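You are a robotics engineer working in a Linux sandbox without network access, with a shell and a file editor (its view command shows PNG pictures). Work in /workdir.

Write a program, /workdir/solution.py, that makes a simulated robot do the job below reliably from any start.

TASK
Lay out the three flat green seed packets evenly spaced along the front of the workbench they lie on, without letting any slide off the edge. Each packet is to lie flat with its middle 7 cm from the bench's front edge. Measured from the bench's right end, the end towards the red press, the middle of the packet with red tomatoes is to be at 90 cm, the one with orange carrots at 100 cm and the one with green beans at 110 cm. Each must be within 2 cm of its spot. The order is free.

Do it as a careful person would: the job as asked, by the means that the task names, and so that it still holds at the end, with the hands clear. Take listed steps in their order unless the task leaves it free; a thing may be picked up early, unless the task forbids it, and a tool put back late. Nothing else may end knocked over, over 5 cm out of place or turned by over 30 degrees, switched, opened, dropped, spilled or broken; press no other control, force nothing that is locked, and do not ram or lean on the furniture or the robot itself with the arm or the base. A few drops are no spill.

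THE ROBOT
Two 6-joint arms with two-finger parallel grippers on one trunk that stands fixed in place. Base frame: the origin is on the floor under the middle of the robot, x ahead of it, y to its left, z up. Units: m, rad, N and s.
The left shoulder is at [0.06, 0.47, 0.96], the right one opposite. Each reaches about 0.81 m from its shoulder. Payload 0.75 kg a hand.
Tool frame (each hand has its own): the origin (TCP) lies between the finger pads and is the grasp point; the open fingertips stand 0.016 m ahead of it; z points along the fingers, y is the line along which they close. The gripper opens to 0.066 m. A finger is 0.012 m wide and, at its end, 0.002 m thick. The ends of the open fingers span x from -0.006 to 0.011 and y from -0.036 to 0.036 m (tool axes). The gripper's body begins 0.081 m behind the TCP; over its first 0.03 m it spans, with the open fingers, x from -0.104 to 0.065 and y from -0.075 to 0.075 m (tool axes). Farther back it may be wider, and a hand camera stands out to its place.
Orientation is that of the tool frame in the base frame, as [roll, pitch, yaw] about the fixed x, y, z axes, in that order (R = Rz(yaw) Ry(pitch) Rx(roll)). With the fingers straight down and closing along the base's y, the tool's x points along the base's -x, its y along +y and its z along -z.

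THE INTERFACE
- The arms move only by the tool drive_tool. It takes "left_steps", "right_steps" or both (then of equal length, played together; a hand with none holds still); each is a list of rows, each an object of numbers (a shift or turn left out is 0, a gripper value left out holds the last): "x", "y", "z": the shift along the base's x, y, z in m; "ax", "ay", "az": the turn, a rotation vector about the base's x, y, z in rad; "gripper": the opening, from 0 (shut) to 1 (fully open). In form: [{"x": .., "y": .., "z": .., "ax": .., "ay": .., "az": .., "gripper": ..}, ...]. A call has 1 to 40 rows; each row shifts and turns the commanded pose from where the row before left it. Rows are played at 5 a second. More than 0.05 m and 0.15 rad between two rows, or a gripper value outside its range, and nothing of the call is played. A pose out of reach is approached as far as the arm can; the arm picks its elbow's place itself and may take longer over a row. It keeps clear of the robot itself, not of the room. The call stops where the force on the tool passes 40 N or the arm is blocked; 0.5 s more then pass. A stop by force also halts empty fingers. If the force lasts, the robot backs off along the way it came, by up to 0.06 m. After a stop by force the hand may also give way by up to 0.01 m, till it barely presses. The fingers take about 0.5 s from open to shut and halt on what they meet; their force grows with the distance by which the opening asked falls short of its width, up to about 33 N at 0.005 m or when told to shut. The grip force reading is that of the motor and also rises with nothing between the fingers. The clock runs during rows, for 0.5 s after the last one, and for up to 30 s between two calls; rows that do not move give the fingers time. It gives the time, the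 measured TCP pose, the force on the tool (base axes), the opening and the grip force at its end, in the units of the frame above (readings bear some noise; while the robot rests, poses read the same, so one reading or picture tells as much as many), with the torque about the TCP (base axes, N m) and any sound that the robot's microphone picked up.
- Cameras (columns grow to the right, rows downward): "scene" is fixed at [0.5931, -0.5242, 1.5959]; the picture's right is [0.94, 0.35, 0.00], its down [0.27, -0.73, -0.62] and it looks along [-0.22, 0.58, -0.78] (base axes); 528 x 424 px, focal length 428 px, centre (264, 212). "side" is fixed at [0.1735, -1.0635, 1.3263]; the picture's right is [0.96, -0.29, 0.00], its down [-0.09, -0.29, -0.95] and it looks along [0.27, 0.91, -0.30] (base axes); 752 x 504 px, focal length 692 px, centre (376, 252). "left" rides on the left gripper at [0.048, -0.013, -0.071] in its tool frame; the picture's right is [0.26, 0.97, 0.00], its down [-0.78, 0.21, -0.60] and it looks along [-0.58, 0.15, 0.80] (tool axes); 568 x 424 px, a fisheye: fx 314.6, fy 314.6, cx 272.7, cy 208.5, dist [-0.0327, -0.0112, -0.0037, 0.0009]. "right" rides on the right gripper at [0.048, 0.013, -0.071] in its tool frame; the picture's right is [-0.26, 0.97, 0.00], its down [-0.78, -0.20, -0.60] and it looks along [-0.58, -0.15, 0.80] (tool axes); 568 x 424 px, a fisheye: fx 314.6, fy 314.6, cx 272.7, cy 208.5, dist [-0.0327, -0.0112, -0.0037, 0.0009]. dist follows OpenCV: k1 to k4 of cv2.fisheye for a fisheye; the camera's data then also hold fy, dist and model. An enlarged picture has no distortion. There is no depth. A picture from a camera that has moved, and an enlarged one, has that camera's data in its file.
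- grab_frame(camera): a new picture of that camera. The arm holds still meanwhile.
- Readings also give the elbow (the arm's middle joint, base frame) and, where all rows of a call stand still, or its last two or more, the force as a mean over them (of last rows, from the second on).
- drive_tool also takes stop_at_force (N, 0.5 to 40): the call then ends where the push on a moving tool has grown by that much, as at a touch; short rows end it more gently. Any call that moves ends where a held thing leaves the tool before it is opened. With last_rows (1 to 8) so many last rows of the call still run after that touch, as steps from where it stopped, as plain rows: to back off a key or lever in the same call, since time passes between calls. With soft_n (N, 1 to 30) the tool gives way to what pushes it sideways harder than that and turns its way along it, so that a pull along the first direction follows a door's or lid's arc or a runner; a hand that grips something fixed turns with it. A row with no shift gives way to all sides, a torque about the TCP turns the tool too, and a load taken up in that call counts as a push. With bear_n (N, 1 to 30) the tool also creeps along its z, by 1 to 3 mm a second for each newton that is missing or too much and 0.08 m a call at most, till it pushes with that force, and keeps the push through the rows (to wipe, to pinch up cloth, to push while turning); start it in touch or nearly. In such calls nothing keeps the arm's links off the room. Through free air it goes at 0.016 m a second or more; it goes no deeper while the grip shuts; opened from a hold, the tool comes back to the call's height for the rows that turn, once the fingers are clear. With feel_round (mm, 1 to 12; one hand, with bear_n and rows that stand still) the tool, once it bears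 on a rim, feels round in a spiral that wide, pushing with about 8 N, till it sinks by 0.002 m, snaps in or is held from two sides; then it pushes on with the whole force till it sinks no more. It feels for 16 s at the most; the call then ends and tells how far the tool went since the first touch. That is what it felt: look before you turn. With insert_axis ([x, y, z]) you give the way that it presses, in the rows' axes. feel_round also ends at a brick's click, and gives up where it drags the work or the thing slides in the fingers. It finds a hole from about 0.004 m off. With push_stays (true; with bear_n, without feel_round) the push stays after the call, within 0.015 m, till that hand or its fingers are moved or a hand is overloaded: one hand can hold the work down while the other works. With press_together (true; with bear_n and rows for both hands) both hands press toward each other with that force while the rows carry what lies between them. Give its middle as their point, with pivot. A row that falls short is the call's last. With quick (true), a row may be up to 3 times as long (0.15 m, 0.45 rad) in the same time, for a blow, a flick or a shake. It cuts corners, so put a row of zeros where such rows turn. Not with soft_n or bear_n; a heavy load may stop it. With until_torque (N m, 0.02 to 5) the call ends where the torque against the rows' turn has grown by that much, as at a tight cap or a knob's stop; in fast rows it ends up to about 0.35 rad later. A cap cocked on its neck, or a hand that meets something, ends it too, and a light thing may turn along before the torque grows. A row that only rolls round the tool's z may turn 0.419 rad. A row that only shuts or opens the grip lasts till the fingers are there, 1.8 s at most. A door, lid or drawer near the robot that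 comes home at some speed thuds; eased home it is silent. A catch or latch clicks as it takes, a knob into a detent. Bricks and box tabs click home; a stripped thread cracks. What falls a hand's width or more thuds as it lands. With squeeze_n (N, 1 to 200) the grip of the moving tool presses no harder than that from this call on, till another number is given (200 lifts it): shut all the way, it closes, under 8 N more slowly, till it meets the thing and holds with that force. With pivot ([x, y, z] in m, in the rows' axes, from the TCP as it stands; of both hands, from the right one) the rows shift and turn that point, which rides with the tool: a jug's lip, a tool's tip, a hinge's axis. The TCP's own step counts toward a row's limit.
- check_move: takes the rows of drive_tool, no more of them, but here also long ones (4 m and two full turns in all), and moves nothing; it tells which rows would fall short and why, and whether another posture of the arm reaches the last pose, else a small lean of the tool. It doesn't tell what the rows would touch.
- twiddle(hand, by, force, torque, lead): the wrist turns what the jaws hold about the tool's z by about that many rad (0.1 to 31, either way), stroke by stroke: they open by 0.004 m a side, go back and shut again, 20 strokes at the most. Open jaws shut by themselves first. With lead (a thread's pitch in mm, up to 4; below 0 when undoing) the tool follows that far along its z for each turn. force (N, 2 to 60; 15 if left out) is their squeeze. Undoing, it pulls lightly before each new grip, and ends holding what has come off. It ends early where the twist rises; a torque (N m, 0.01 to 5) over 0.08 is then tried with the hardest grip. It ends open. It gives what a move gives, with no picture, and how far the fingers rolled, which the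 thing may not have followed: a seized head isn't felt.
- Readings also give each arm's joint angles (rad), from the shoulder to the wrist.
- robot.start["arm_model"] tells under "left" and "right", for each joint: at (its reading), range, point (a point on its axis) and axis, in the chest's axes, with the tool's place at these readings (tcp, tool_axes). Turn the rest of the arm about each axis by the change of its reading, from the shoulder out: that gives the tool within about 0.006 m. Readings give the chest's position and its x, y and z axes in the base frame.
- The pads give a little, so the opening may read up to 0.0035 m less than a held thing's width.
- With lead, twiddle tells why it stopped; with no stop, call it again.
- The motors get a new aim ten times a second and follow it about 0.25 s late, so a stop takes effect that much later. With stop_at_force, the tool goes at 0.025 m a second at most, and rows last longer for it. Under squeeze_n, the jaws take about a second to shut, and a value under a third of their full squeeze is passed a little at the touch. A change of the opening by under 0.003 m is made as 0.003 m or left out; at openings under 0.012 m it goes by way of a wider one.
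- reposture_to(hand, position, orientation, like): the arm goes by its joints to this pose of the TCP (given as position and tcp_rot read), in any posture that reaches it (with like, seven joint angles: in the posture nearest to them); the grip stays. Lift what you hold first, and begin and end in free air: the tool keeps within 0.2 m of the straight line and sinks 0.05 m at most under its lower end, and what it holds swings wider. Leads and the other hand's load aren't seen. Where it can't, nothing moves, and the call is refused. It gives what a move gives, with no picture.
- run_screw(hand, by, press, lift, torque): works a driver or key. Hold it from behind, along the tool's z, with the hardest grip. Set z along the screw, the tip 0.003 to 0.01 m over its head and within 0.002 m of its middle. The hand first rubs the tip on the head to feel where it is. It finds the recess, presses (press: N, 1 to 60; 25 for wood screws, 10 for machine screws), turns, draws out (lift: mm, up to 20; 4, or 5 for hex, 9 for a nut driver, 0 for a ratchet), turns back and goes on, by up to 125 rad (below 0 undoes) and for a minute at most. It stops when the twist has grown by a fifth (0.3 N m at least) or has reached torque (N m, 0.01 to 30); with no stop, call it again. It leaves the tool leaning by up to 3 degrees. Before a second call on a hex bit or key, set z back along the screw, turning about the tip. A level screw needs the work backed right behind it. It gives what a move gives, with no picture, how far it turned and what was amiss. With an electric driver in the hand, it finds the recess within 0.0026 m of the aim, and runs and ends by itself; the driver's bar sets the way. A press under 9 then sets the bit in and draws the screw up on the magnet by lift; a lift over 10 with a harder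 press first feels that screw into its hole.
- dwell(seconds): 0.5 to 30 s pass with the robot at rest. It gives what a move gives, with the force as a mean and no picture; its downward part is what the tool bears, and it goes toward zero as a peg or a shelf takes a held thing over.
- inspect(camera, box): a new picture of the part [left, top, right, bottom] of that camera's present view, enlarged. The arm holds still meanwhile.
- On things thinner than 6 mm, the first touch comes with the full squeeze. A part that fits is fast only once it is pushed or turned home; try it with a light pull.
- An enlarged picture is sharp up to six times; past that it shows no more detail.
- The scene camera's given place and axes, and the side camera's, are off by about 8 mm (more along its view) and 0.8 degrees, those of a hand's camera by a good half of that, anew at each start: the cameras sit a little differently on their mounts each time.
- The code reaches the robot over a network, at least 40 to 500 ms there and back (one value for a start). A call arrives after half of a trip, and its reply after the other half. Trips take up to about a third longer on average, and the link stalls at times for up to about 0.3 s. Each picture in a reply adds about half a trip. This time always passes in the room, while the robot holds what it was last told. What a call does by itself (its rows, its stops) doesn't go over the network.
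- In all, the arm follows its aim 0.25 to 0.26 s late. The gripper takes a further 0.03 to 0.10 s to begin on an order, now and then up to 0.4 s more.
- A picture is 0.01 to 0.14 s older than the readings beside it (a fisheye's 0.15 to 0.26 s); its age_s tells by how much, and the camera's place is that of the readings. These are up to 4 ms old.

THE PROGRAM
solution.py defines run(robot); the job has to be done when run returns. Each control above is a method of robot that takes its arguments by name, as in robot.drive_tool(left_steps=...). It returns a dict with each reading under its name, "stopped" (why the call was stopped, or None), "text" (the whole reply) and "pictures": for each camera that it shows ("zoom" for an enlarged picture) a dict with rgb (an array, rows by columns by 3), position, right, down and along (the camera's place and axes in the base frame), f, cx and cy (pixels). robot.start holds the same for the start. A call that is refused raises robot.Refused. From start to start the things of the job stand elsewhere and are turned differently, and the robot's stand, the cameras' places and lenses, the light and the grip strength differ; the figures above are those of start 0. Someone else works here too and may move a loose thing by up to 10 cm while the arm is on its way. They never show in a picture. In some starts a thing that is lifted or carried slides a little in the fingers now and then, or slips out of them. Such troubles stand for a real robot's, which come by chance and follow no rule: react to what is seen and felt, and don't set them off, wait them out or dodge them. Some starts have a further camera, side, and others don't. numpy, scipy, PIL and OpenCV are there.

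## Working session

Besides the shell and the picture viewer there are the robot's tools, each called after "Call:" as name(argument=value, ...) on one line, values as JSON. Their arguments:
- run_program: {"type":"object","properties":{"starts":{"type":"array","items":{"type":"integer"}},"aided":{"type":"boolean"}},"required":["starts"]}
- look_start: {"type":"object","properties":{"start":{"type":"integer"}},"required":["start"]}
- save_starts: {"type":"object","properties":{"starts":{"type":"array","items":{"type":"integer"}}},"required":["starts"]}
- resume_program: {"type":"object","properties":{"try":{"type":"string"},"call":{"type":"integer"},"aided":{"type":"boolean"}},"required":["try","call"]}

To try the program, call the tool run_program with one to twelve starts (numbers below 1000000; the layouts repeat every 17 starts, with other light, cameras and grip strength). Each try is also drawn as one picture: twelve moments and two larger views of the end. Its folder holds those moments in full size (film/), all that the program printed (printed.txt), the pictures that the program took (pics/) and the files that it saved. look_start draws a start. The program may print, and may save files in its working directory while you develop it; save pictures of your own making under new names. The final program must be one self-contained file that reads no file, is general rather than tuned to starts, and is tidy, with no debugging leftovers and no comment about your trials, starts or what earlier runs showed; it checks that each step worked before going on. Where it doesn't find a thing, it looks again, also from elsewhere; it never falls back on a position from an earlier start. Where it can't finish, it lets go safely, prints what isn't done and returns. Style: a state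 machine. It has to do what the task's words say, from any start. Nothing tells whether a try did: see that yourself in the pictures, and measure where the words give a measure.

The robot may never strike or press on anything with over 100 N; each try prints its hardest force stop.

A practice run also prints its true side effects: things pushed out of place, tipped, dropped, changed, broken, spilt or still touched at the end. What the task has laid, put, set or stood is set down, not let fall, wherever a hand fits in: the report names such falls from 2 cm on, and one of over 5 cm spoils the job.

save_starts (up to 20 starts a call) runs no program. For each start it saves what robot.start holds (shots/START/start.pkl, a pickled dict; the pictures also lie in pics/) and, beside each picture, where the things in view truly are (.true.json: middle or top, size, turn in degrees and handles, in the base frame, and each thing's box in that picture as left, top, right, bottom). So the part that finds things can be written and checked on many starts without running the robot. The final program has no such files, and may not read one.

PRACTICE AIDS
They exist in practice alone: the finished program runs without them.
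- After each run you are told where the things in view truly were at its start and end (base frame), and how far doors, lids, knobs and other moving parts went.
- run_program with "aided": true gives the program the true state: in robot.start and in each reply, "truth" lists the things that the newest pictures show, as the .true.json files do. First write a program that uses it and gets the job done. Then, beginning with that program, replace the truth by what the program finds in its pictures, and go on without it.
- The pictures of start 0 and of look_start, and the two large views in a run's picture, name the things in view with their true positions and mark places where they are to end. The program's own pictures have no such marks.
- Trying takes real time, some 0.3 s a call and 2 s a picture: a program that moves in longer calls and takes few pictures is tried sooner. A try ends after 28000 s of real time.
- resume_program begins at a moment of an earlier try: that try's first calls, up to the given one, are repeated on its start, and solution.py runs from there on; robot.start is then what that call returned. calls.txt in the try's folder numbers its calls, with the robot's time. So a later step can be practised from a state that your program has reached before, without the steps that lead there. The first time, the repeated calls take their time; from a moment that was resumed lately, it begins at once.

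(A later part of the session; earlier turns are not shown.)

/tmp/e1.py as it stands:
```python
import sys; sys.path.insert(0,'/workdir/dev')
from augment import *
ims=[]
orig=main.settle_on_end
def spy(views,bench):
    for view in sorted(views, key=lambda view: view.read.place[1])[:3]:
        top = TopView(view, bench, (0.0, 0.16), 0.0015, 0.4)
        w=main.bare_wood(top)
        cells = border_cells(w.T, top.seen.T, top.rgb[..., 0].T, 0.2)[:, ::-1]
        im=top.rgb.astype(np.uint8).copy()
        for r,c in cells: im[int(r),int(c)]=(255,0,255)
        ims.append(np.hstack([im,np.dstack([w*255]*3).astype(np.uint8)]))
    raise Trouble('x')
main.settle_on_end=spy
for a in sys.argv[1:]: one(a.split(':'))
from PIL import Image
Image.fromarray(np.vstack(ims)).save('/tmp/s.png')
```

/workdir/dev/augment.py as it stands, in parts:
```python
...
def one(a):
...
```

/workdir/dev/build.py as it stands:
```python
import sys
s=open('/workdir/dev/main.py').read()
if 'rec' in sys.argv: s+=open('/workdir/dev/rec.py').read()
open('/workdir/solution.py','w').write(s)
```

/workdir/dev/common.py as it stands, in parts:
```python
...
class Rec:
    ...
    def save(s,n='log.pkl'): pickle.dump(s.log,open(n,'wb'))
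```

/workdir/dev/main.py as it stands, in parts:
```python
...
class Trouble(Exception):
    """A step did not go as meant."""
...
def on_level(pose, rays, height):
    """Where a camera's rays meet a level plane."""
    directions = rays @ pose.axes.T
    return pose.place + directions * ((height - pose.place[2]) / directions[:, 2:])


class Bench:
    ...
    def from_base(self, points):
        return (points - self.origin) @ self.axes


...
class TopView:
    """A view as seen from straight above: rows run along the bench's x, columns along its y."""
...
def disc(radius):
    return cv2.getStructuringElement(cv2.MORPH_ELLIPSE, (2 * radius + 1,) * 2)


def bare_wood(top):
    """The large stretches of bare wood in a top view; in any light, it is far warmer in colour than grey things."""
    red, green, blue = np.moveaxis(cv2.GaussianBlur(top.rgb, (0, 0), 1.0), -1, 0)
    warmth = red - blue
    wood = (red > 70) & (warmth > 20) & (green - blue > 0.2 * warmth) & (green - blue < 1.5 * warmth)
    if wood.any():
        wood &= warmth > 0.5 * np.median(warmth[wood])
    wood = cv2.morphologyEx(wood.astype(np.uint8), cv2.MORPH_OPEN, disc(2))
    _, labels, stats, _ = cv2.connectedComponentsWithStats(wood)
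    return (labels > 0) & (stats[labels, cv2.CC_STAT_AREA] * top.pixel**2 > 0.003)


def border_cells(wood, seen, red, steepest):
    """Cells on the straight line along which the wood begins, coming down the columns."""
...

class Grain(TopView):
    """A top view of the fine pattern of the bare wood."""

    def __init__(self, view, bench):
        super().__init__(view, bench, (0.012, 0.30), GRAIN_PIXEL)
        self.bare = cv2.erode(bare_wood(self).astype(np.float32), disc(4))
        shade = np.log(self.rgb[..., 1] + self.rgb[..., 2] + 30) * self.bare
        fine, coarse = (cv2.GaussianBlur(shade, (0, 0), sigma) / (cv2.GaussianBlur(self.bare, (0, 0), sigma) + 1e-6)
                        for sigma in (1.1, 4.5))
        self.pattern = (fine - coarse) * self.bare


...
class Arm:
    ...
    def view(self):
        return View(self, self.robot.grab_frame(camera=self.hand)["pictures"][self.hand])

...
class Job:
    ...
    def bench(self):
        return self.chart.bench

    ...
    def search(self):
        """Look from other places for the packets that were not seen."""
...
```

View /tmp/s.png

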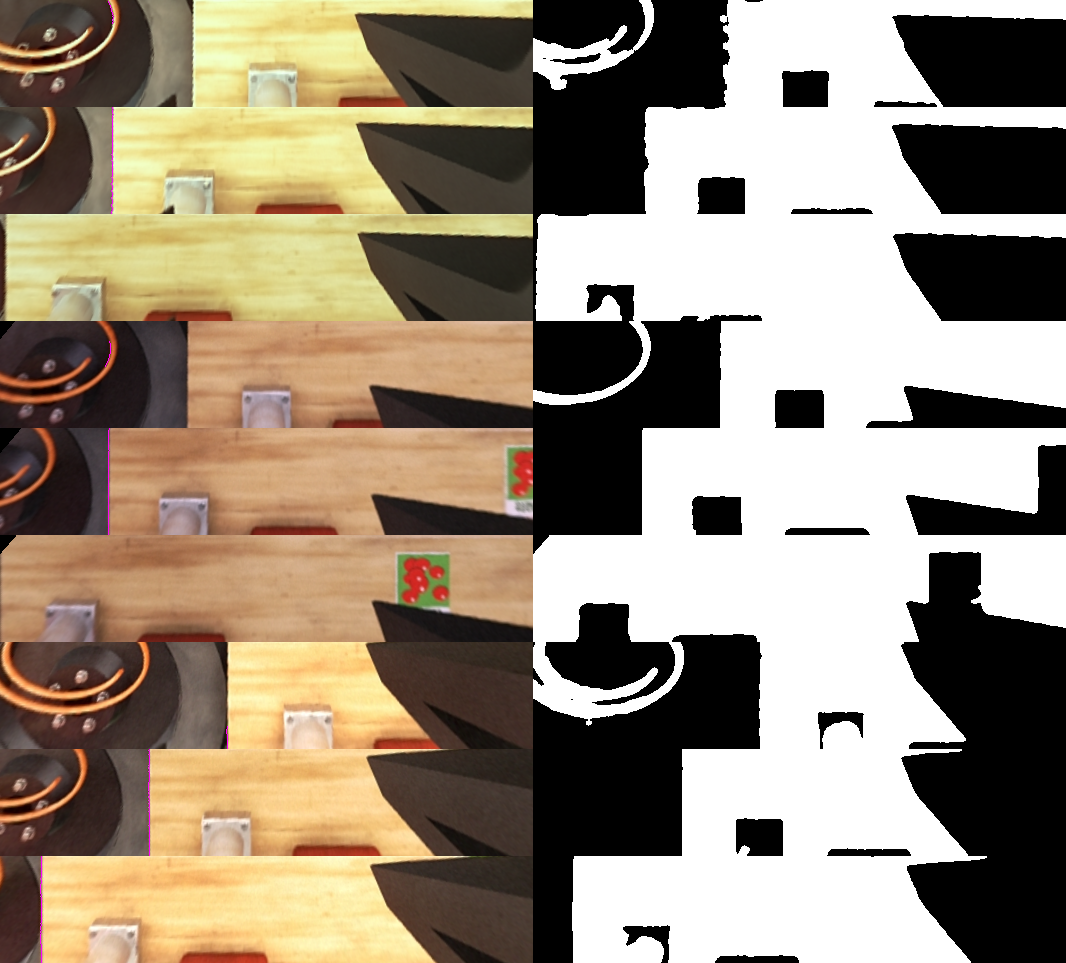

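```bash
cd /workdir && sed -i 's/cv2.MORPH_OPEN, disc(2))/cv2.MORPH_OPEN, disc(round(0.01 \/ top.pixel)))/' dev/main.py && grep -n -A12 '^def bare_wood' dev/main.py && OMP_NUM_THREADS=1 python3 dev/augment.py green,magenta,plain runs/013_* runs/014_start30 runs/017_* runs/018_* > /tmp/aug.txt 2>&1; wc -l /tmp/aug.txt; grep -E 'FAIL|<<<<|133|Error|plain' /tmp/aug.txt
```

```text
171:def bare_wood(top):
172-    """The large stretches of bare wood in a top view; in any light, it is far warmer in colour than grey things."""
173-    red, green, blue = np.moveaxis(cv2.GaussianBlur(top.rgb, (0, 0), 1.0), -1, 0)
174-    warmth = red - blue
175-    wood = (red > 70) & (warmth > 20) & (green - blue > 0.2 * warmth) & (green - blue < 1.5 * warmth)
176-    if wood.any():
177-        wood &= warmth > 0.5 * np.median(warmth[wood])
178-    wood = cv2.morphologyEx(wood.astype(np.uint8), cv2.MORPH_OPEN, disc(round(0.01 / top.pixel)))
179-    _, labels, stats, _ = cv2.connectedComponentsWithStats(wood)
180-    return (labels > 0) & (stats[labels, cv2.CC_STAT_AREA] * top.pixel**2 > 0.003)
181-
182-
183-def border_cells(wood, seen, red, steepest):
66 /tmp/aug.txt
017_start106 green [nan nan] [0.2 0.7] [-0.1  0.4] <<<<
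017_start110 green [0.2 1.1] [0.7 1.4] [nan nan] <<<<
018_start130 green [nan nan] [nan nan] [nan nan] <<<<
018_start133 green chart [ 478.1 -976.5  856.7]
018_start133 magenta chart [ 476.7 -977.1  856.2]
013_start0 plain [0.2 1.1] [0.2 1.2] [0.3 1.2]
013_start13 plain [-0.4  0.1] [-0.2  0.6] [-0.1  0.1]
013_start22 plain [-0.   1.9] [-0.  2.] [-0.2  3.4]
013_start3 plain [0.1 2.3] [0.5 3.1] [-0.  4.]
014_start30 plain [0.4 1.5] [0.1 1.3] [-0.   0.8]
017_start104 plain [0.8 0.1] [ 0.5 -0.2] [ 0.3 -0.6]
017_start106 plain [ 0.5 -0.4] [0.7 0. ] [0.2 0.2]
017_start108 plain [0.3 0.8] [0.1 0.4] [ 0.1 -1. ]
017_start109 plain [0.5 1.2] [0.2 1.2] [0.6 1.2]
017_start110 plain [0.3 1.1] [0.6 1.4] [0.6 2.1]
017_start111 plain [-0.5  0.6] [-0.5  0.6] [-0.6  0.5]
018_start119 plain [-0.2  0.7] [-0.4  0.5] [-0.1 -0.1]
018_start120 plain [0.5 0.9] [0.5 0.6] [ 0.1 -1.2]
018_start122 plain [0.2 1.8] [0.4 1.7] [0.  2.3]
018_start124 plain [-0.3 -0.5] [-0.3 -0.7] [0.3 0.4]
018_start129 plain [ 0.2 -0.1] [ 0.1 -0.3] [ 0.5 -1.2]
018_start130 plain [0.4 0.2] [ 0.3 -0. ] [ 0.5 -0.1]
018_start131 plain [-0.2  1.2] [0.  1.4] [0.2 1.7]
018_start132 plain [-0.1  0.5] [-0.   0.6] [-0.1  0.4]
018_start133 plain chart [ 475.8 -977.3  856.1]
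018_start134 plain [0.6 1.5] [0.7 1.7] [0.7 1.9]
018_start135 plain [ 0.7 -0.2] [ 1.  -0.5] [ 0.7 -1.2]
```

```bash
cd /workdir && sed -i "s/^AUG={/AUG={'vbright':([1.3,1.27,1.22],1,0),'vdark':([.55,.55,.57],1,0),/" dev/augment.py && OMP_NUM_THREADS=1 python3 dev/augment.py warm,cool,vdark,bright,vbright,blur runs/013_* runs/014_start30 runs/017_* runs/018_* > /tmp/aug.txt 2>&1; wc -l /tmp/aug.txt; grep -E 'FAIL|<<<<|133|Error' /tmp/aug.txt
```

```text
Still running in the background as job /tmp/bash_jobs.1000/f31983e9d6d3 (pid 4887).
```

```bash
cat /tmp/bash_jobs.1000/f31983e9d6d3/stdout
```

```text
132 /tmp/aug.txt
013_start13 warm FAIL the bench's right end is not found
013_start22 warm FAIL the bench's front edge is not found
018_start133 warm chart [ 475.4 -976.8  856.3]
013_start13 cool FAIL the bench's right end is not found
018_start133 cool chart [ 479.7 -977.6  856.3]
018_start133 vdark chart [ 480.1 -977.2  856.6]
013_start13 bright FAIL the bench's right end is not found
018_start133 bright chart [ 480.3 -977.3  856.9]
013_start13 vbright FAIL the bench's right end is not found
017_start111 vbright FAIL the views of the bench do not join up
018_start122 vbright FAIL the bench's right end is not found
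018_start124 vbright FAIL the views of the bench do not join up
018_start133 vbright FAIL the bench's right end is not found
018_start135 vbright FAIL the views of the bench do not join up
018_start133 blur chart [ 479.4 -976.7  856.2]
```

```bash
cd /workdir && OMP_NUM_THREADS=1 python3 /tmp/e1.py 013_start13:plain 013_start13:warm 018_start122:vbright && cat > /tmp/e2.py <<'E'
import sys; sys.path.insert(0,'/workdir/dev')
from augment import *
ims=[]
def spy(view,bench,depths):
    top = TopView(view, bench, depths, 0.0015)
    w=main.bare_wood(top)
    cells = border_cells(w, top.seen, top.rgb[..., 0], 0.35)
    im=top.rgb.astype(np.uint8).copy()
    for r,c in cells: im[int(r),int(c)]=(255,0,255)
    ims.append(np.hstack([im,np.dstack([w*255]*3).astype(np.uint8)])[::2,::2]); print(view.call,len(cells))
    return orig(view,bench,depths)
orig=main.find_front; main.find_front=spy
for a in sys.argv[1:]: print(one(a.split(':')))
from PIL import Image
Image.fromarray(np.vstack(ims[:9])).save('/tmp/t.png')
E
OMP_NUM_THREADS=1 python3 /tmp/e2.py 013_start22:warm | tr '\n' ';'
```

```text
2 552;4 553;6 549;8 539;10 494;12 404;14 339;16 510;18 515;2 419;4 447;6 441;8 436;10 401;12 61;14 99;16 421;18 425;2 543;4 547;6 547;8 544;10 497;12 51;14 101;16 519;18 524;2 33;4 16;6 6;8 7;10 21;12 14;14 15;16 22;18 19;20 22;22 27;24 21;013_start22 warm FAIL the bench's front edge is not found;
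```

View /tmp/s.png

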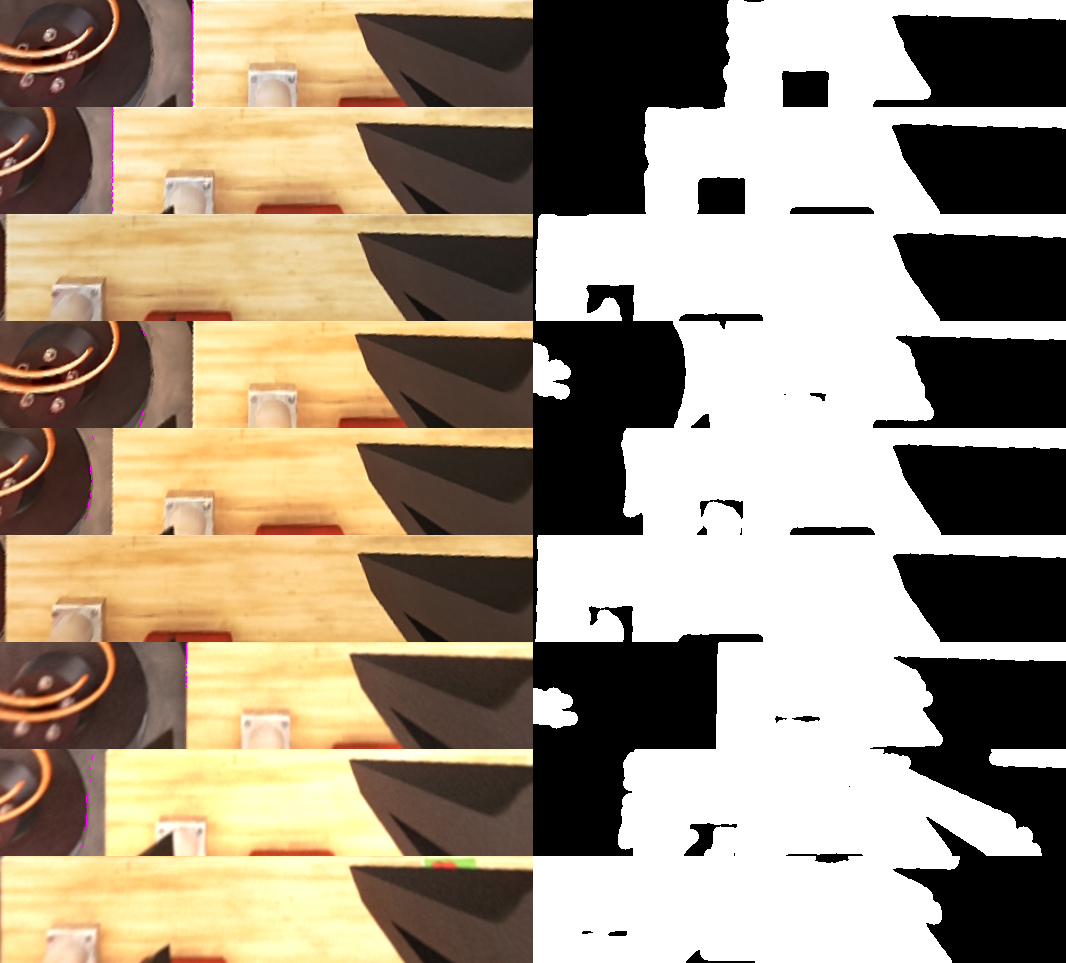

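View /tmp/t.png

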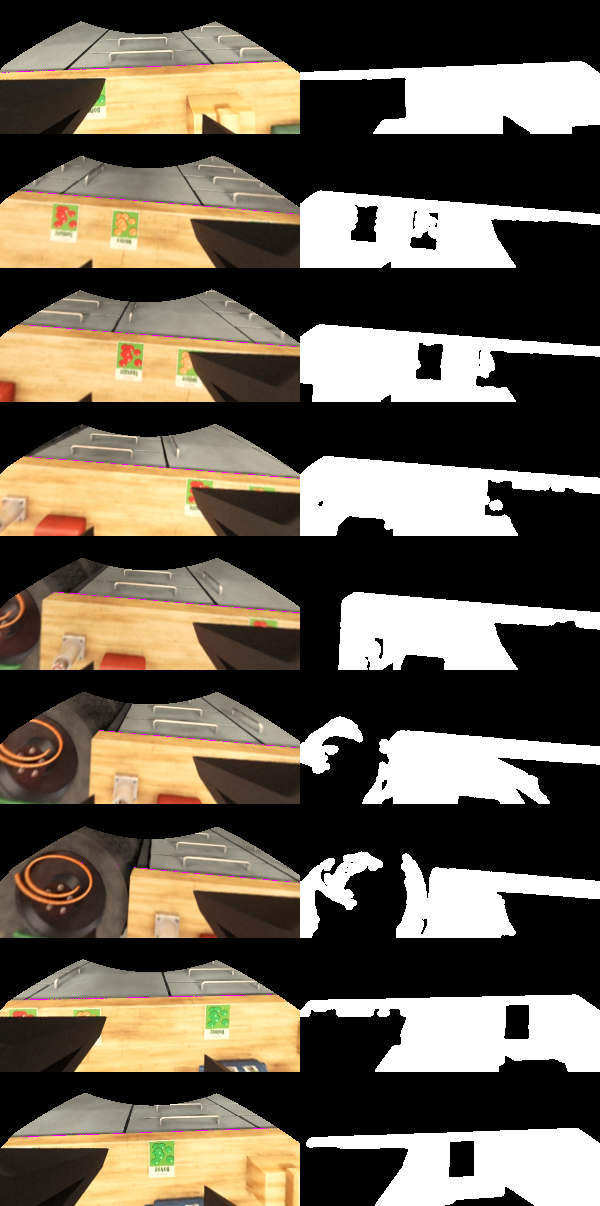

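```bash
cd /workdir && python3 - <<'E'
s=open('dev/main.py').read()
a=s.index('def bare_wood(top):'); b=s.index('class Grain(TopView):')
new='''def yellowness(rgb):
    """How yellow colours are, as a share of the wood among them; grey and red things stay far below 1."""
    excess = rgb[..., 1] - rgb[..., 2]
    return excess / np.percentile(np.r_[excess[excess > 15], 15], 75)


def bare_wood(top):
    """The large stretches of bare wood in a top view."""
    rgb = cv2.GaussianBlur(top.rgb, (0, 0), 1.0)
    red, green, blue = np.moveaxis(rgb, -1, 0)
    wood = (yellowness(rgb) > 0.45) & (green - blue < 1.5 * (red - blue))
    wood = cv2.morphologyEx(wood.astype(np.uint8), cv2.MORPH_OPEN, disc(round(0.01 / top.pixel)))
    _, labels, stats, _ = cv2.connectedComponentsWithStats(wood)
    return (labels > 0) & (stats[labels, cv2.CC_STAT_AREA] * top.pixel**2 > 0.003)


def border_cells(rows, seen, red, steepest):
    """Cells on the straight line along which the wood begins, given roughly by a row for each column."""
    columns = np.arange(len(rows))
    inside = (rows > 8) & (rows < len(red) - 8) & seen[rows - 8, columns]
    rows, columns = rows[inside], columns[inside]
    if len(rows) < 24:
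        return np.zeros((0, 2))
    near = rows[:, None] + np.arange(-5, 6)
    rise = np.maximum(np.diff(red[near, columns[:, None]], axis=1), 0)
    rise = np.maximum(rise - 0.5 * rise.max(1, keepdims=True), 0) + 1e-9
    rows = (rise * (near[:, 1:] - 0.5)).sum(1) / rise.sum(1)
    best = np.zeros(len(rows), bool)
    for i, j in itertools.combinations(np.linspace(0, len(rows) - 1, 24).astype(int), 2):
        slope = (rows[j] - rows[i]) / (columns[j] - columns[i])
        fits = np.abs(rows[i] + slope * (columns - columns[i]) - rows) < 1.5
        if abs(slope) < steepest and fits.sum() > best.sum():
            best = fits
    return np.stack([rows, columns], -1)[best]


def thinned(cells, count):
    return np.array([part.mean(0) for part in np.array_split(cells, count)])


def find_front(view, bench, depths):
    """Rays to the lower edge of the board's front."""
    top = TopView(view, bench, depths, 0.0015)
    cells = border_cells(bare_wood(top).argmax(0), top.seen, top.rgb[..., 0], 0.35)
    if len(cells) * top.pixel < 0.15:
        return np.zeros((0, 3))
    return top.rays(thinned(cells, 12))


def find_end(view, bench):
    """Rays to the board's right end: a line to the right of the camera, all along which yellow sets in."""
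    top = TopView(view, bench, (0.0, 0.16), 0.0015, 0.4)
    yellow = yellowness(top.rgb)
    rise = np.percentile((np.roll(yellow, -4, axis=1) - np.roll(yellow, 4, axis=1)) * top.seen, 25, axis=0)
    rise = np.convolve(rise, np.ones(7) / 7, "same")[:len(rise) // 2]
    cells = border_cells(np.full(len(yellow), rise.argmax()), top.seen.T, top.rgb[..., 0].T, 0.2)[:, ::-1]
    if rise.max() < 0.25 or len(cells) * top.pixel < 0.08:
        return np.zeros((0, 3))
    return top.rays(thinned(cells, 6))


'''
s=s[:a]+new+s[b:]
open('dev/main.py','w').write(s)
E
cat > /tmp/e3.py <<'E'
import sys; sys.path.insert(0,'/workdir/dev')
from augment import *
def job(a):
    out=[]
    def spy(views,bench):
        for view in sorted(views, key=lambda view: view.read.place[1])[:4]:
            top = TopView(view, bench, (0.0, 0.16), 0.0015, 0.4)
            yellow = yellowness(top.rgb)
            rise = np.percentile((np.roll(yellow, -4, axis=1) - np.roll(yellow, 4, axis=1)) * top.seen, 25, axis=0)
            rise = np.convolve(rise, np.ones(7) / 7, "same")[:len(rise) // 2]
            k=rise.argmax(); r2=rise.copy(); r2[max(k-12,0):k+12]=0; r2[:8]=0
            rays=find_end(view,bench); e=bench.from_base(on_level(view.pose, rays, bench.origin[2]))[:, 1].mean()*1e3 if len(rays) else np.nan
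            out.append(f'[{k:3d} {rise.max():.2f}/{r2.max():.2f} {e:.0f}]')
        raise Trouble('x')
    main.settle_on_end=spy
    r=one(a); return ' '.join([*a,*out,'' if r.endswith('x') else r])
with Pool(2) as p:
    for s in p.imap(job,[(os.path.basename(r),a) for a in sys.argv[1].split(',') for r in sys.argv[2:]]): print(s,flush=True)
E
OMP_NUM_THREADS=1 python3 /tmp/e3.py plain,warm runs/013_* runs/014_start30 runs/017_* runs/018_*
```

```text
013_start0 plain [225 0.84/0.01 -966] [145 0.87/0.04 -964] [ 38 0.84/0.02 -963] [ 22 0.04/0.00 nan] 
013_start13 plain [195 0.46/0.04 -1016] [113 0.46/0.04 -1015] [  5 0.45/0.03 nan] [  0 0.15/0.00 nan] 
013_start22 plain [226 0.72/0.01 -964] [146 0.73/0.01 -962] [ 39 0.62/0.02 -962] [  0 0.06/0.00 nan] 
013_start3 plain [184 0.74/0.01 -1026] [105 0.74/0.04 -1024] [  3 0.56/0.03 nan] [  3 0.45/0.00 nan] 
014_start30 plain [190 0.80/0.00 -1015] [110 0.81/0.04 -1014] [  6 0.18/0.01 nan] [  0 0.03/0.00 nan] 
017_start104 plain [252 0.77/0.02 -922] [173 0.85/0.00 -920] [ 67 0.82/0.04 -918] [ 55 0.03/0.00 nan] 
017_start106 plain [187 0.76/0.00 -1017] [109 0.73/0.06 -1014] [  6 0.12/0.03 nan] [143 0.01/0.00 nan] 
017_start108 plain [254 0.78/0.02 -929] [171 0.65/0.01 -927] [ 69 0.64/0.03 -925] [ 55 0.02/0.02 nan] 
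017_start109 plain [185 0.79/0.01 -1018] [106 0.76/0.04 -1016] [  7 0.08/0.02 nan] [ 71 0.00/0.00 nan] 
017_start110 plain [251 0.78/0.02 -932] [171 0.75/0.02 -930] [ 70 0.70/0.03 -928] [  0 0.04/0.02 nan] 
017_start111 plain [191 0.81/0.00 -1021] [111 0.83/0.03 -1019] [  7 0.39/0.02 nan] [108 0.01/0.00 nan] 
018_start119 plain [228 0.78/0.01 -962] [148 0.66/0.03 -959] [ 41 0.69/0.02 -958] [ 28 0.02/0.00 nan] 
018_start120 plain [255 0.68/0.00 -912] [176 0.79/0.00 -910] [ 68 0.74/0.03 -908] [ 58 0.02/0.00 nan] 
018_start122 plain [186 0.70/0.01 -1020] [103 0.67/0.01 -1020] [  3 0.46/0.01 nan] [  0 0.46/0.00 nan] 
018_start124 plain [226 0.72/0.02 -965] [149 0.72/0.01 -963] [ 41 0.67/0.03 -962] [  0 0.11/0.02 nan] 
018_start129 plain [190 0.73/0.01 -1017] [110 0.72/0.04 -1015] [  7 0.25/0.03 nan] [140 0.01/0.00 nan] 
018_start130 plain [186 0.81/0.00 -1023] [105 0.78/0.04 -1021] [  6 0.22/0.03 nan] [138 0.01/0.00 nan] 
018_start131 plain [186 0.87/0.01 -1022] [109 0.89/0.04 -1020] [  5 0.24/0.03 nan] [142 0.02/0.01 nan] 
018_start132 plain [187 0.83/0.00 -1016] [109 0.80/0.04 -1014] [  7 0.26/0.03 nan] [  4 0.01/0.00 nan] 
018_start133 plain [220 0.69/0.06 -976] [140 0.65/0.05 -974] [ 32 0.64/0.03 -973] [ 23 0.03/0.00 nan] 
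018_start134 plain [220 0.80/0.01 -968] [142 0.69/0.04 -966] [ 32 0.70/0.02 -966] [ 23 0.03/0.01 nan] 
018_start135 plain [184 0.85/0.00 -1025] [105 0.86/0.04 -1023] [  6 0.25/0.03 nan] [  9 0.00/0.00 nan] 
013_start0 warm [225 0.83/0.01 -966] [145 0.75/0.04 -964] [ 38 0.77/0.03 -963] [ 22 0.04/0.01 nan] 
013_start13 warm [194 0.51/0.06 -1017] [112 0.47/0.04 -1016] [  5 0.55/0.02 nan] [  0 0.09/0.00 nan] 
013_start22 warm [228 0.74/0.03 -964] [147 0.67/0.03 -962] [ 39 0.61/0.02 -962] [  0 0.11/0.01 nan] 
013_start3 warm [184 0.71/0.02 -1025] [105 0.68/0.03 -1023] [  3 0.53/0.03 nan] [  3 0.42/0.00 nan] 
014_start30 warm [190 0.76/0.01 -1015] [110 0.72/0.03 -1013] [  6 0.18/0.01 nan] [  0 0.03/0.00 nan] 
017_start104 warm [252 0.81/0.02 -922] [173 0.76/0.02 -920] [ 67 0.71/0.03 -918] [ 55 0.02/0.01 nan] 
017_start106 warm [187 0.71/0.02 -1017] [109 0.64/0.05 -1015] [  6 0.09/0.03 nan] [143 0.01/0.01 nan] 
017_start108 warm [254 0.78/0.03 -929] [171 0.62/0.02 -927] [ 69 0.59/0.03 -926] [ 55 0.02/0.02 nan] 
017_start109 warm [185 0.74/0.02 -1018] [105 0.67/0.04 -1017] [  7 0.05/0.02 nan] [139 0.00/0.00 nan] 
017_start110 warm [250 0.82/0.03 -932] [171 0.71/0.02 -930] [ 70 0.65/0.03 -927] [  0 0.03/0.02 nan] 
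017_start111 warm [190 0.75/0.02 -1021] [110 0.73/0.03 -1018] [  7 0.47/0.02 nan] [109 0.00/0.00 nan] 
018_start119 warm [228 0.77/0.03 -962] [147 0.60/0.03 -960] [ 41 0.65/0.02 -959] [ 25 0.02/0.00 nan] 
018_start120 warm [256 0.74/0.03 -912] [175 0.73/0.02 -910] [ 67 0.67/0.02 -908] [ 59 0.02/0.00 nan] 
018_start122 warm [186 0.68/0.03 -1019] [104 0.63/0.03 -1019] [  3 0.50/0.01 nan] [  0 0.42/0.00 nan] 
018_start124 warm [226 0.74/0.03 -965] [149 0.68/0.02 -963] [ 41 0.65/0.02 -962] [  0 0.15/0.02 nan] 
018_start129 warm [190 0.70/0.02 -1017] [111 0.65/0.04 -1015] [  7 0.24/0.03 nan] [138 0.01/0.00 nan] 
018_start130 warm [186 0.75/0.02 -1023] [105 0.69/0.04 -1022] [  5 0.20/0.02 nan] [137 0.01/0.00 nan] 
018_start131 warm [185 0.77/0.01 -1022] [109 0.74/0.04 -1020] [  5 0.21/0.03 nan] [141 0.02/0.01 nan] 
018_start132 warm [187 0.77/0.02 -1016] [109 0.73/0.03 -1014] [  6 0.24/0.03 nan] [  3 0.02/0.00 nan] 
018_start133 warm [220 0.68/0.08 -976] [140 0.58/0.05 -974] [ 32 0.57/0.02 -973] [ 24 0.03/0.01 nan] 
018_start134 warm [219 0.78/0.02 -968] [142 0.61/0.04 -966] [ 32 0.67/0.02 -966] [ 23 0.02/0.01 nan] 
018_start135 warm [184 0.77/0.02 -1025] [105 0.75/0.03 -1023] [  5 0.24/0.02 nan] [  8 0.00/0.00 nan] 
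```

```bash
cd /workdir && python3 - <<'E'
s=open('dev/main.py').read()
a=s.index('    rise = np.percentile((np.roll(yellow'); b=s.index('        return np.zeros((0, 3))\n    return top.rays(thinned(cells, 6))')
s=s[:a]+'''    rise = np.percentile((yellow[:, 8:] - yellow[:, :-8]) * top.seen[:, :-8], 25, axis=0)
    rise = np.convolve(rise, np.ones(7) / 7, "same")[:len(rise) // 2]
    cells = border_cells(np.full(len(yellow), rise.argmax() + 4), top.seen.T, top.rgb[..., 0].T, 0.2)[:, ::-1]
    if rise.max() < 0.2 or len(cells) * top.pixel < 0.08:
'''+s[b:]
open('dev/main.py','w').write(s)
E
OMP_NUM_THREADS=1 python3 dev/augment.py plain,warm,cool,vdark,bright,vbright,blur,green,magenta runs/013_* runs/014_start30 runs/017_* runs/018_* > /tmp/aug.txt 2>&1; wc -l /tmp/aug.txt; grep -E 'FAIL|<<<<|133|Error|plain' /tmp/aug.txt
```

```text
Still running in the background as job /tmp/bash_jobs.1000/36b3cb6b0192 (pid 5107).
```

```bash
cat /tmp/bash_jobs.1000/36b3cb6b0192/stdout
```

```text
198 /tmp/aug.txt
013_start0 plain [-0.3  0.7] [-0.3  0.8] [-0.2  0.7]
013_start13 plain [-0.2  0. ] [-0.1  0.4] [ 0.  -0.1]
013_start22 plain [-0.2  0.2] [-0.2  0.1] [-0.5  0.9]
013_start3 plain [-0.3  1.6] [0.1 2.3] [-0.5  3.3]
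014_start30 plain [0.3 1.7] [0.1 1.4] [-0.2  0.7]
017_start104 plain [0.7 0. ] [ 0.4 -0.2] [ 0.1 -0.6]
017_start106 plain [-0.   0.1] [0.2 0.5] [-0.4  0.8]
017_start108 plain [0.9 0. ] [ 0.7 -0.3] [ 0.7 -1.5]
017_start109 plain [0.8 1. ] [0.5 1. ] [0.9 0.9]
017_start110 plain [0.1 1.2] [0.5 1.4] [0.5 2.2]
017_start111 plain [-0.3  0.2] [-0.3  0.2] [-0.3 -0.2]
018_start119 plain [-0.2  0.2] [-0.5 -0. ] [-0.1 -0.8]
018_start120 plain [0.5 1.2] [0.4 1. ] [ 0.  -0.7]
018_start122 plain [0.2 2.3] [0.3 2.2] [-0.1  2.6]
018_start124 plain [ 0.  -0.2] [-0.  -0.4] [0.6 0.4]
018_start129 plain [ 0.1 -0.1] [ 0.  -0.3] [ 0.4 -1.2]
018_start130 plain [ 0.3 -0.3] [ 0.2 -0.6] [ 0.4 -0.9]
018_start131 plain [-0.1  0.8] [0.1 1. ] [0.2 1.4]
018_start132 plain [-0.1  0.5] [-0.1  0.6] [-0.1  0.4]
018_start133 plain chart [ 477.4 -976.9  856.4]
018_start134 plain [0.7 1. ] [0.7 1.2] [0.7 1.2]
018_start135 plain [ 0.5 -0.9] [ 0.9 -1.2] [ 0.7 -1.6]
018_start133 warm chart [ 480.4 -976.8  856.6]
018_start133 cool chart [ 476.1 -977.1  856.6]
018_start133 vdark chart [ 477.4 -976.5  856.8]
018_start133 bright chart [ 475.6 -976.8  856.7]
013_start13 vbright FAIL the views of the bench do not join up
017_start111 vbright FAIL the views of the bench do not join up
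018_start124 vbright FAIL the views of the bench do not join up
018_start133 vbright chart [ 475.8 -978.2  856.6]
018_start135 vbright FAIL the views of the bench do not join up
018_start133 blur chart [ 479.6 -976.9  856.2]
017_start106 green [nan nan] [0.5 0.4] [0.2 0.3] <<<<
017_start110 green [0.5 1.1] [0.9 1.4] [nan nan] <<<<
018_start130 green [nan nan] [nan nan] [nan nan] <<<<
018_start133 green chart [ 477.6 -976.9  856.4]
018_start133 magenta chart [ 475.  -977.   856.7]
```

```bash
cd /workdir && cat > /tmp/e4.py <<'E'
import sys; sys.path.insert(0,'/workdir/dev')
from augment import *
ims=[]
orig=main.all_ties
def spy(pairs,search):
    pairs=list(pairs); t=orig(pairs,search); print([(x.a.call,x.b.call,len(x.rays_a)) for x in t])
    G={g.view.call:g for p in pairs for g in p}
    if search[0]>.01 and not ims:
        for k in sorted(G,key=lambda k:G[k].eye[1])[1:8]:
            g=G[k]; ims.append(np.hstack([g.rgb.astype(np.uint8),np.dstack([np.clip(g.pattern*6000+128,0,255)*g.bare]*3).astype(np.uint8)])[:150])
    return t
main.all_ties=spy
for a in sys.argv[1:]: print(one(a.split(':')))
from PIL import Image
Image.fromarray(np.vstack(ims)).save('/tmp/t.png')
E
OMP_NUM_THREADS=1 python3 /tmp/e4.py 018_start124:vbright 018_start124:plain
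```

```text
[(4, 6, 38), (4, 8, 23), (4, 16, 9), (6, 8, 35), (6, 10, 17), (8, 10, 53), (8, 12, 31), (8, 14, 9), (10, 12, 34), (10, 14, 12), (12, 14, 13), (16, 18, 8)]
[(4, 6, 37), (4, 8, 24), (4, 16, 21), (4, 18, 10), (6, 8, 32), (6, 10, 15), (8, 10, 55), (8, 12, 33), (8, 14, 10), (10, 12, 36), (10, 14, 15), (12, 14, 14), (16, 18, 12)]
018_start124 vbright FAIL the views of the bench do not join up
[(2, 16, 31), (2, 18, 46), (4, 6, 50), (4, 8, 43), (4, 16, 35), (4, 18, 9), (6, 8, 64), (6, 10, 39), (6, 16, 8), (8, 10, 73), (8, 12, 30), (8, 14, 11), (10, 12, 40), (10, 14, 17), (12, 14, 21), (16, 18, 53)]
[(2, 16, 28), (2, 18, 49), (4, 6, 54), (4, 8, 41), (4, 16, 58), (4, 18, 19), (6, 8, 68), (6, 10, 41), (6, 16, 11), (8, 10, 77), (8, 12, 30), (8, 14, 12), (10, 12, 39), (10, 14, 19), (12, 14, 22), (16, 18, 58)]
[(2, 16, 23), (2, 18, 46), (2, 24, 36), (4, 6, 50), (4, 8, 41), (4, 16, 48), (4, 18, 14), (4, 22, 47), (4, 24, 19), (6, 8, 64), (6, 10, 39), (6, 16, 9), (6, 22, 58), (8, 10, 73), (8, 12, 29), (8, 14, 11), (8, 20, 22), (8, 22, 36), (10, 12, 40), (10, 14, 18), (10, 20, 29), (10, 22, 20), (12, 14, 22), (12, 20, 31), (14, 20, 19), (16, 18, 48), (16, 22, 8), (16, 24, 49), (18, 24, 68)]
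[(2, 16, 28), (2, 18, 50), (2, 24, 40), (4, 6, 53), (4, 8, 41), (4, 16, 55), (4, 18, 20), (4, 22, 52), (4, 24, 24), (6, 8, 67), (6, 10, 41), (6, 16, 11), (6, 22, 58), (8, 10, 74), (8, 12, 31), (8, 14, 12), (8, 20, 26), (8, 22, 42), (10, 12, 40), (10, 14, 19), (10, 20, 30), (10, 22, 22), (12, 14, 22), (12, 20, 31), (14, 20, 19), (16, 18, 52), (16, 22, 17), (16, 24, 56), (18, 24, 75)]
[(26, 2, 46), (26, 4, 70), (26, 6, 33), (26, 16, 94), (26, 18, 81), (26, 22, 34), (26, 24, 78)]
[(28, 4, 82), (28, 6, 62), (28, 8, 65), (28, 16, 57), (28, 18, 26), (28, 22, 50), (28, 24, 30)]
018_start124 plain [ 0.  -0.2] [-0.  -0.4] [0.6 0.4]
```

View /tmp/t.png

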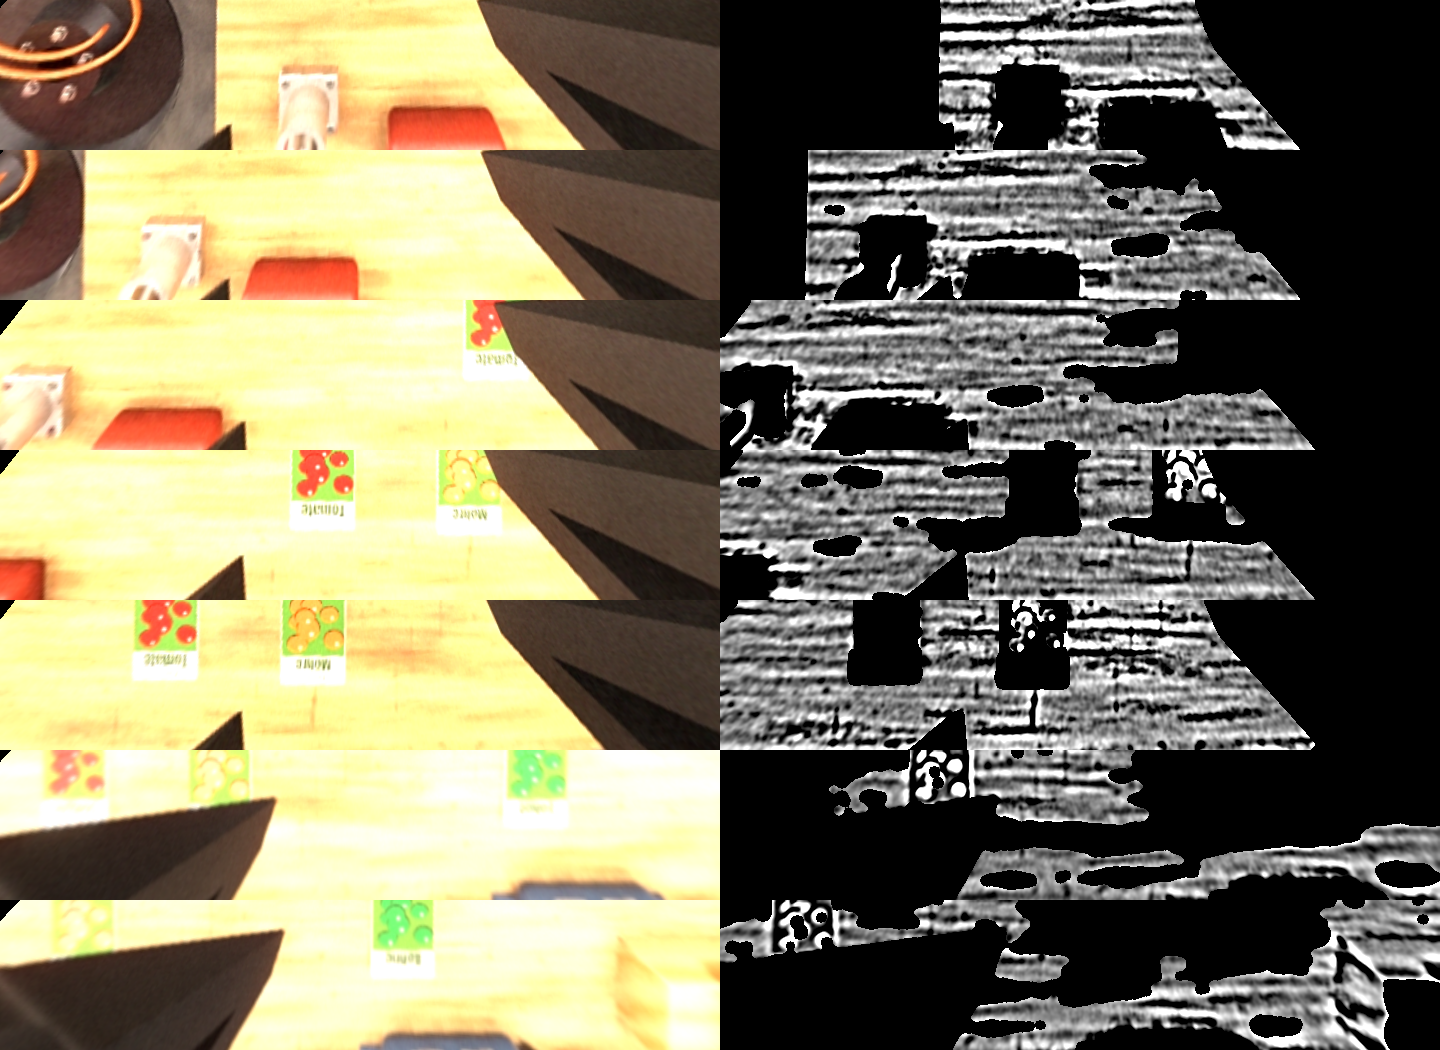

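```bash
cd /workdir && python3 dev/build.py rec && python3 -c "import ast;ast.parse(open('solution.py').read())" && awk 'length>120' dev/main.py
```

```text
(no output)
```

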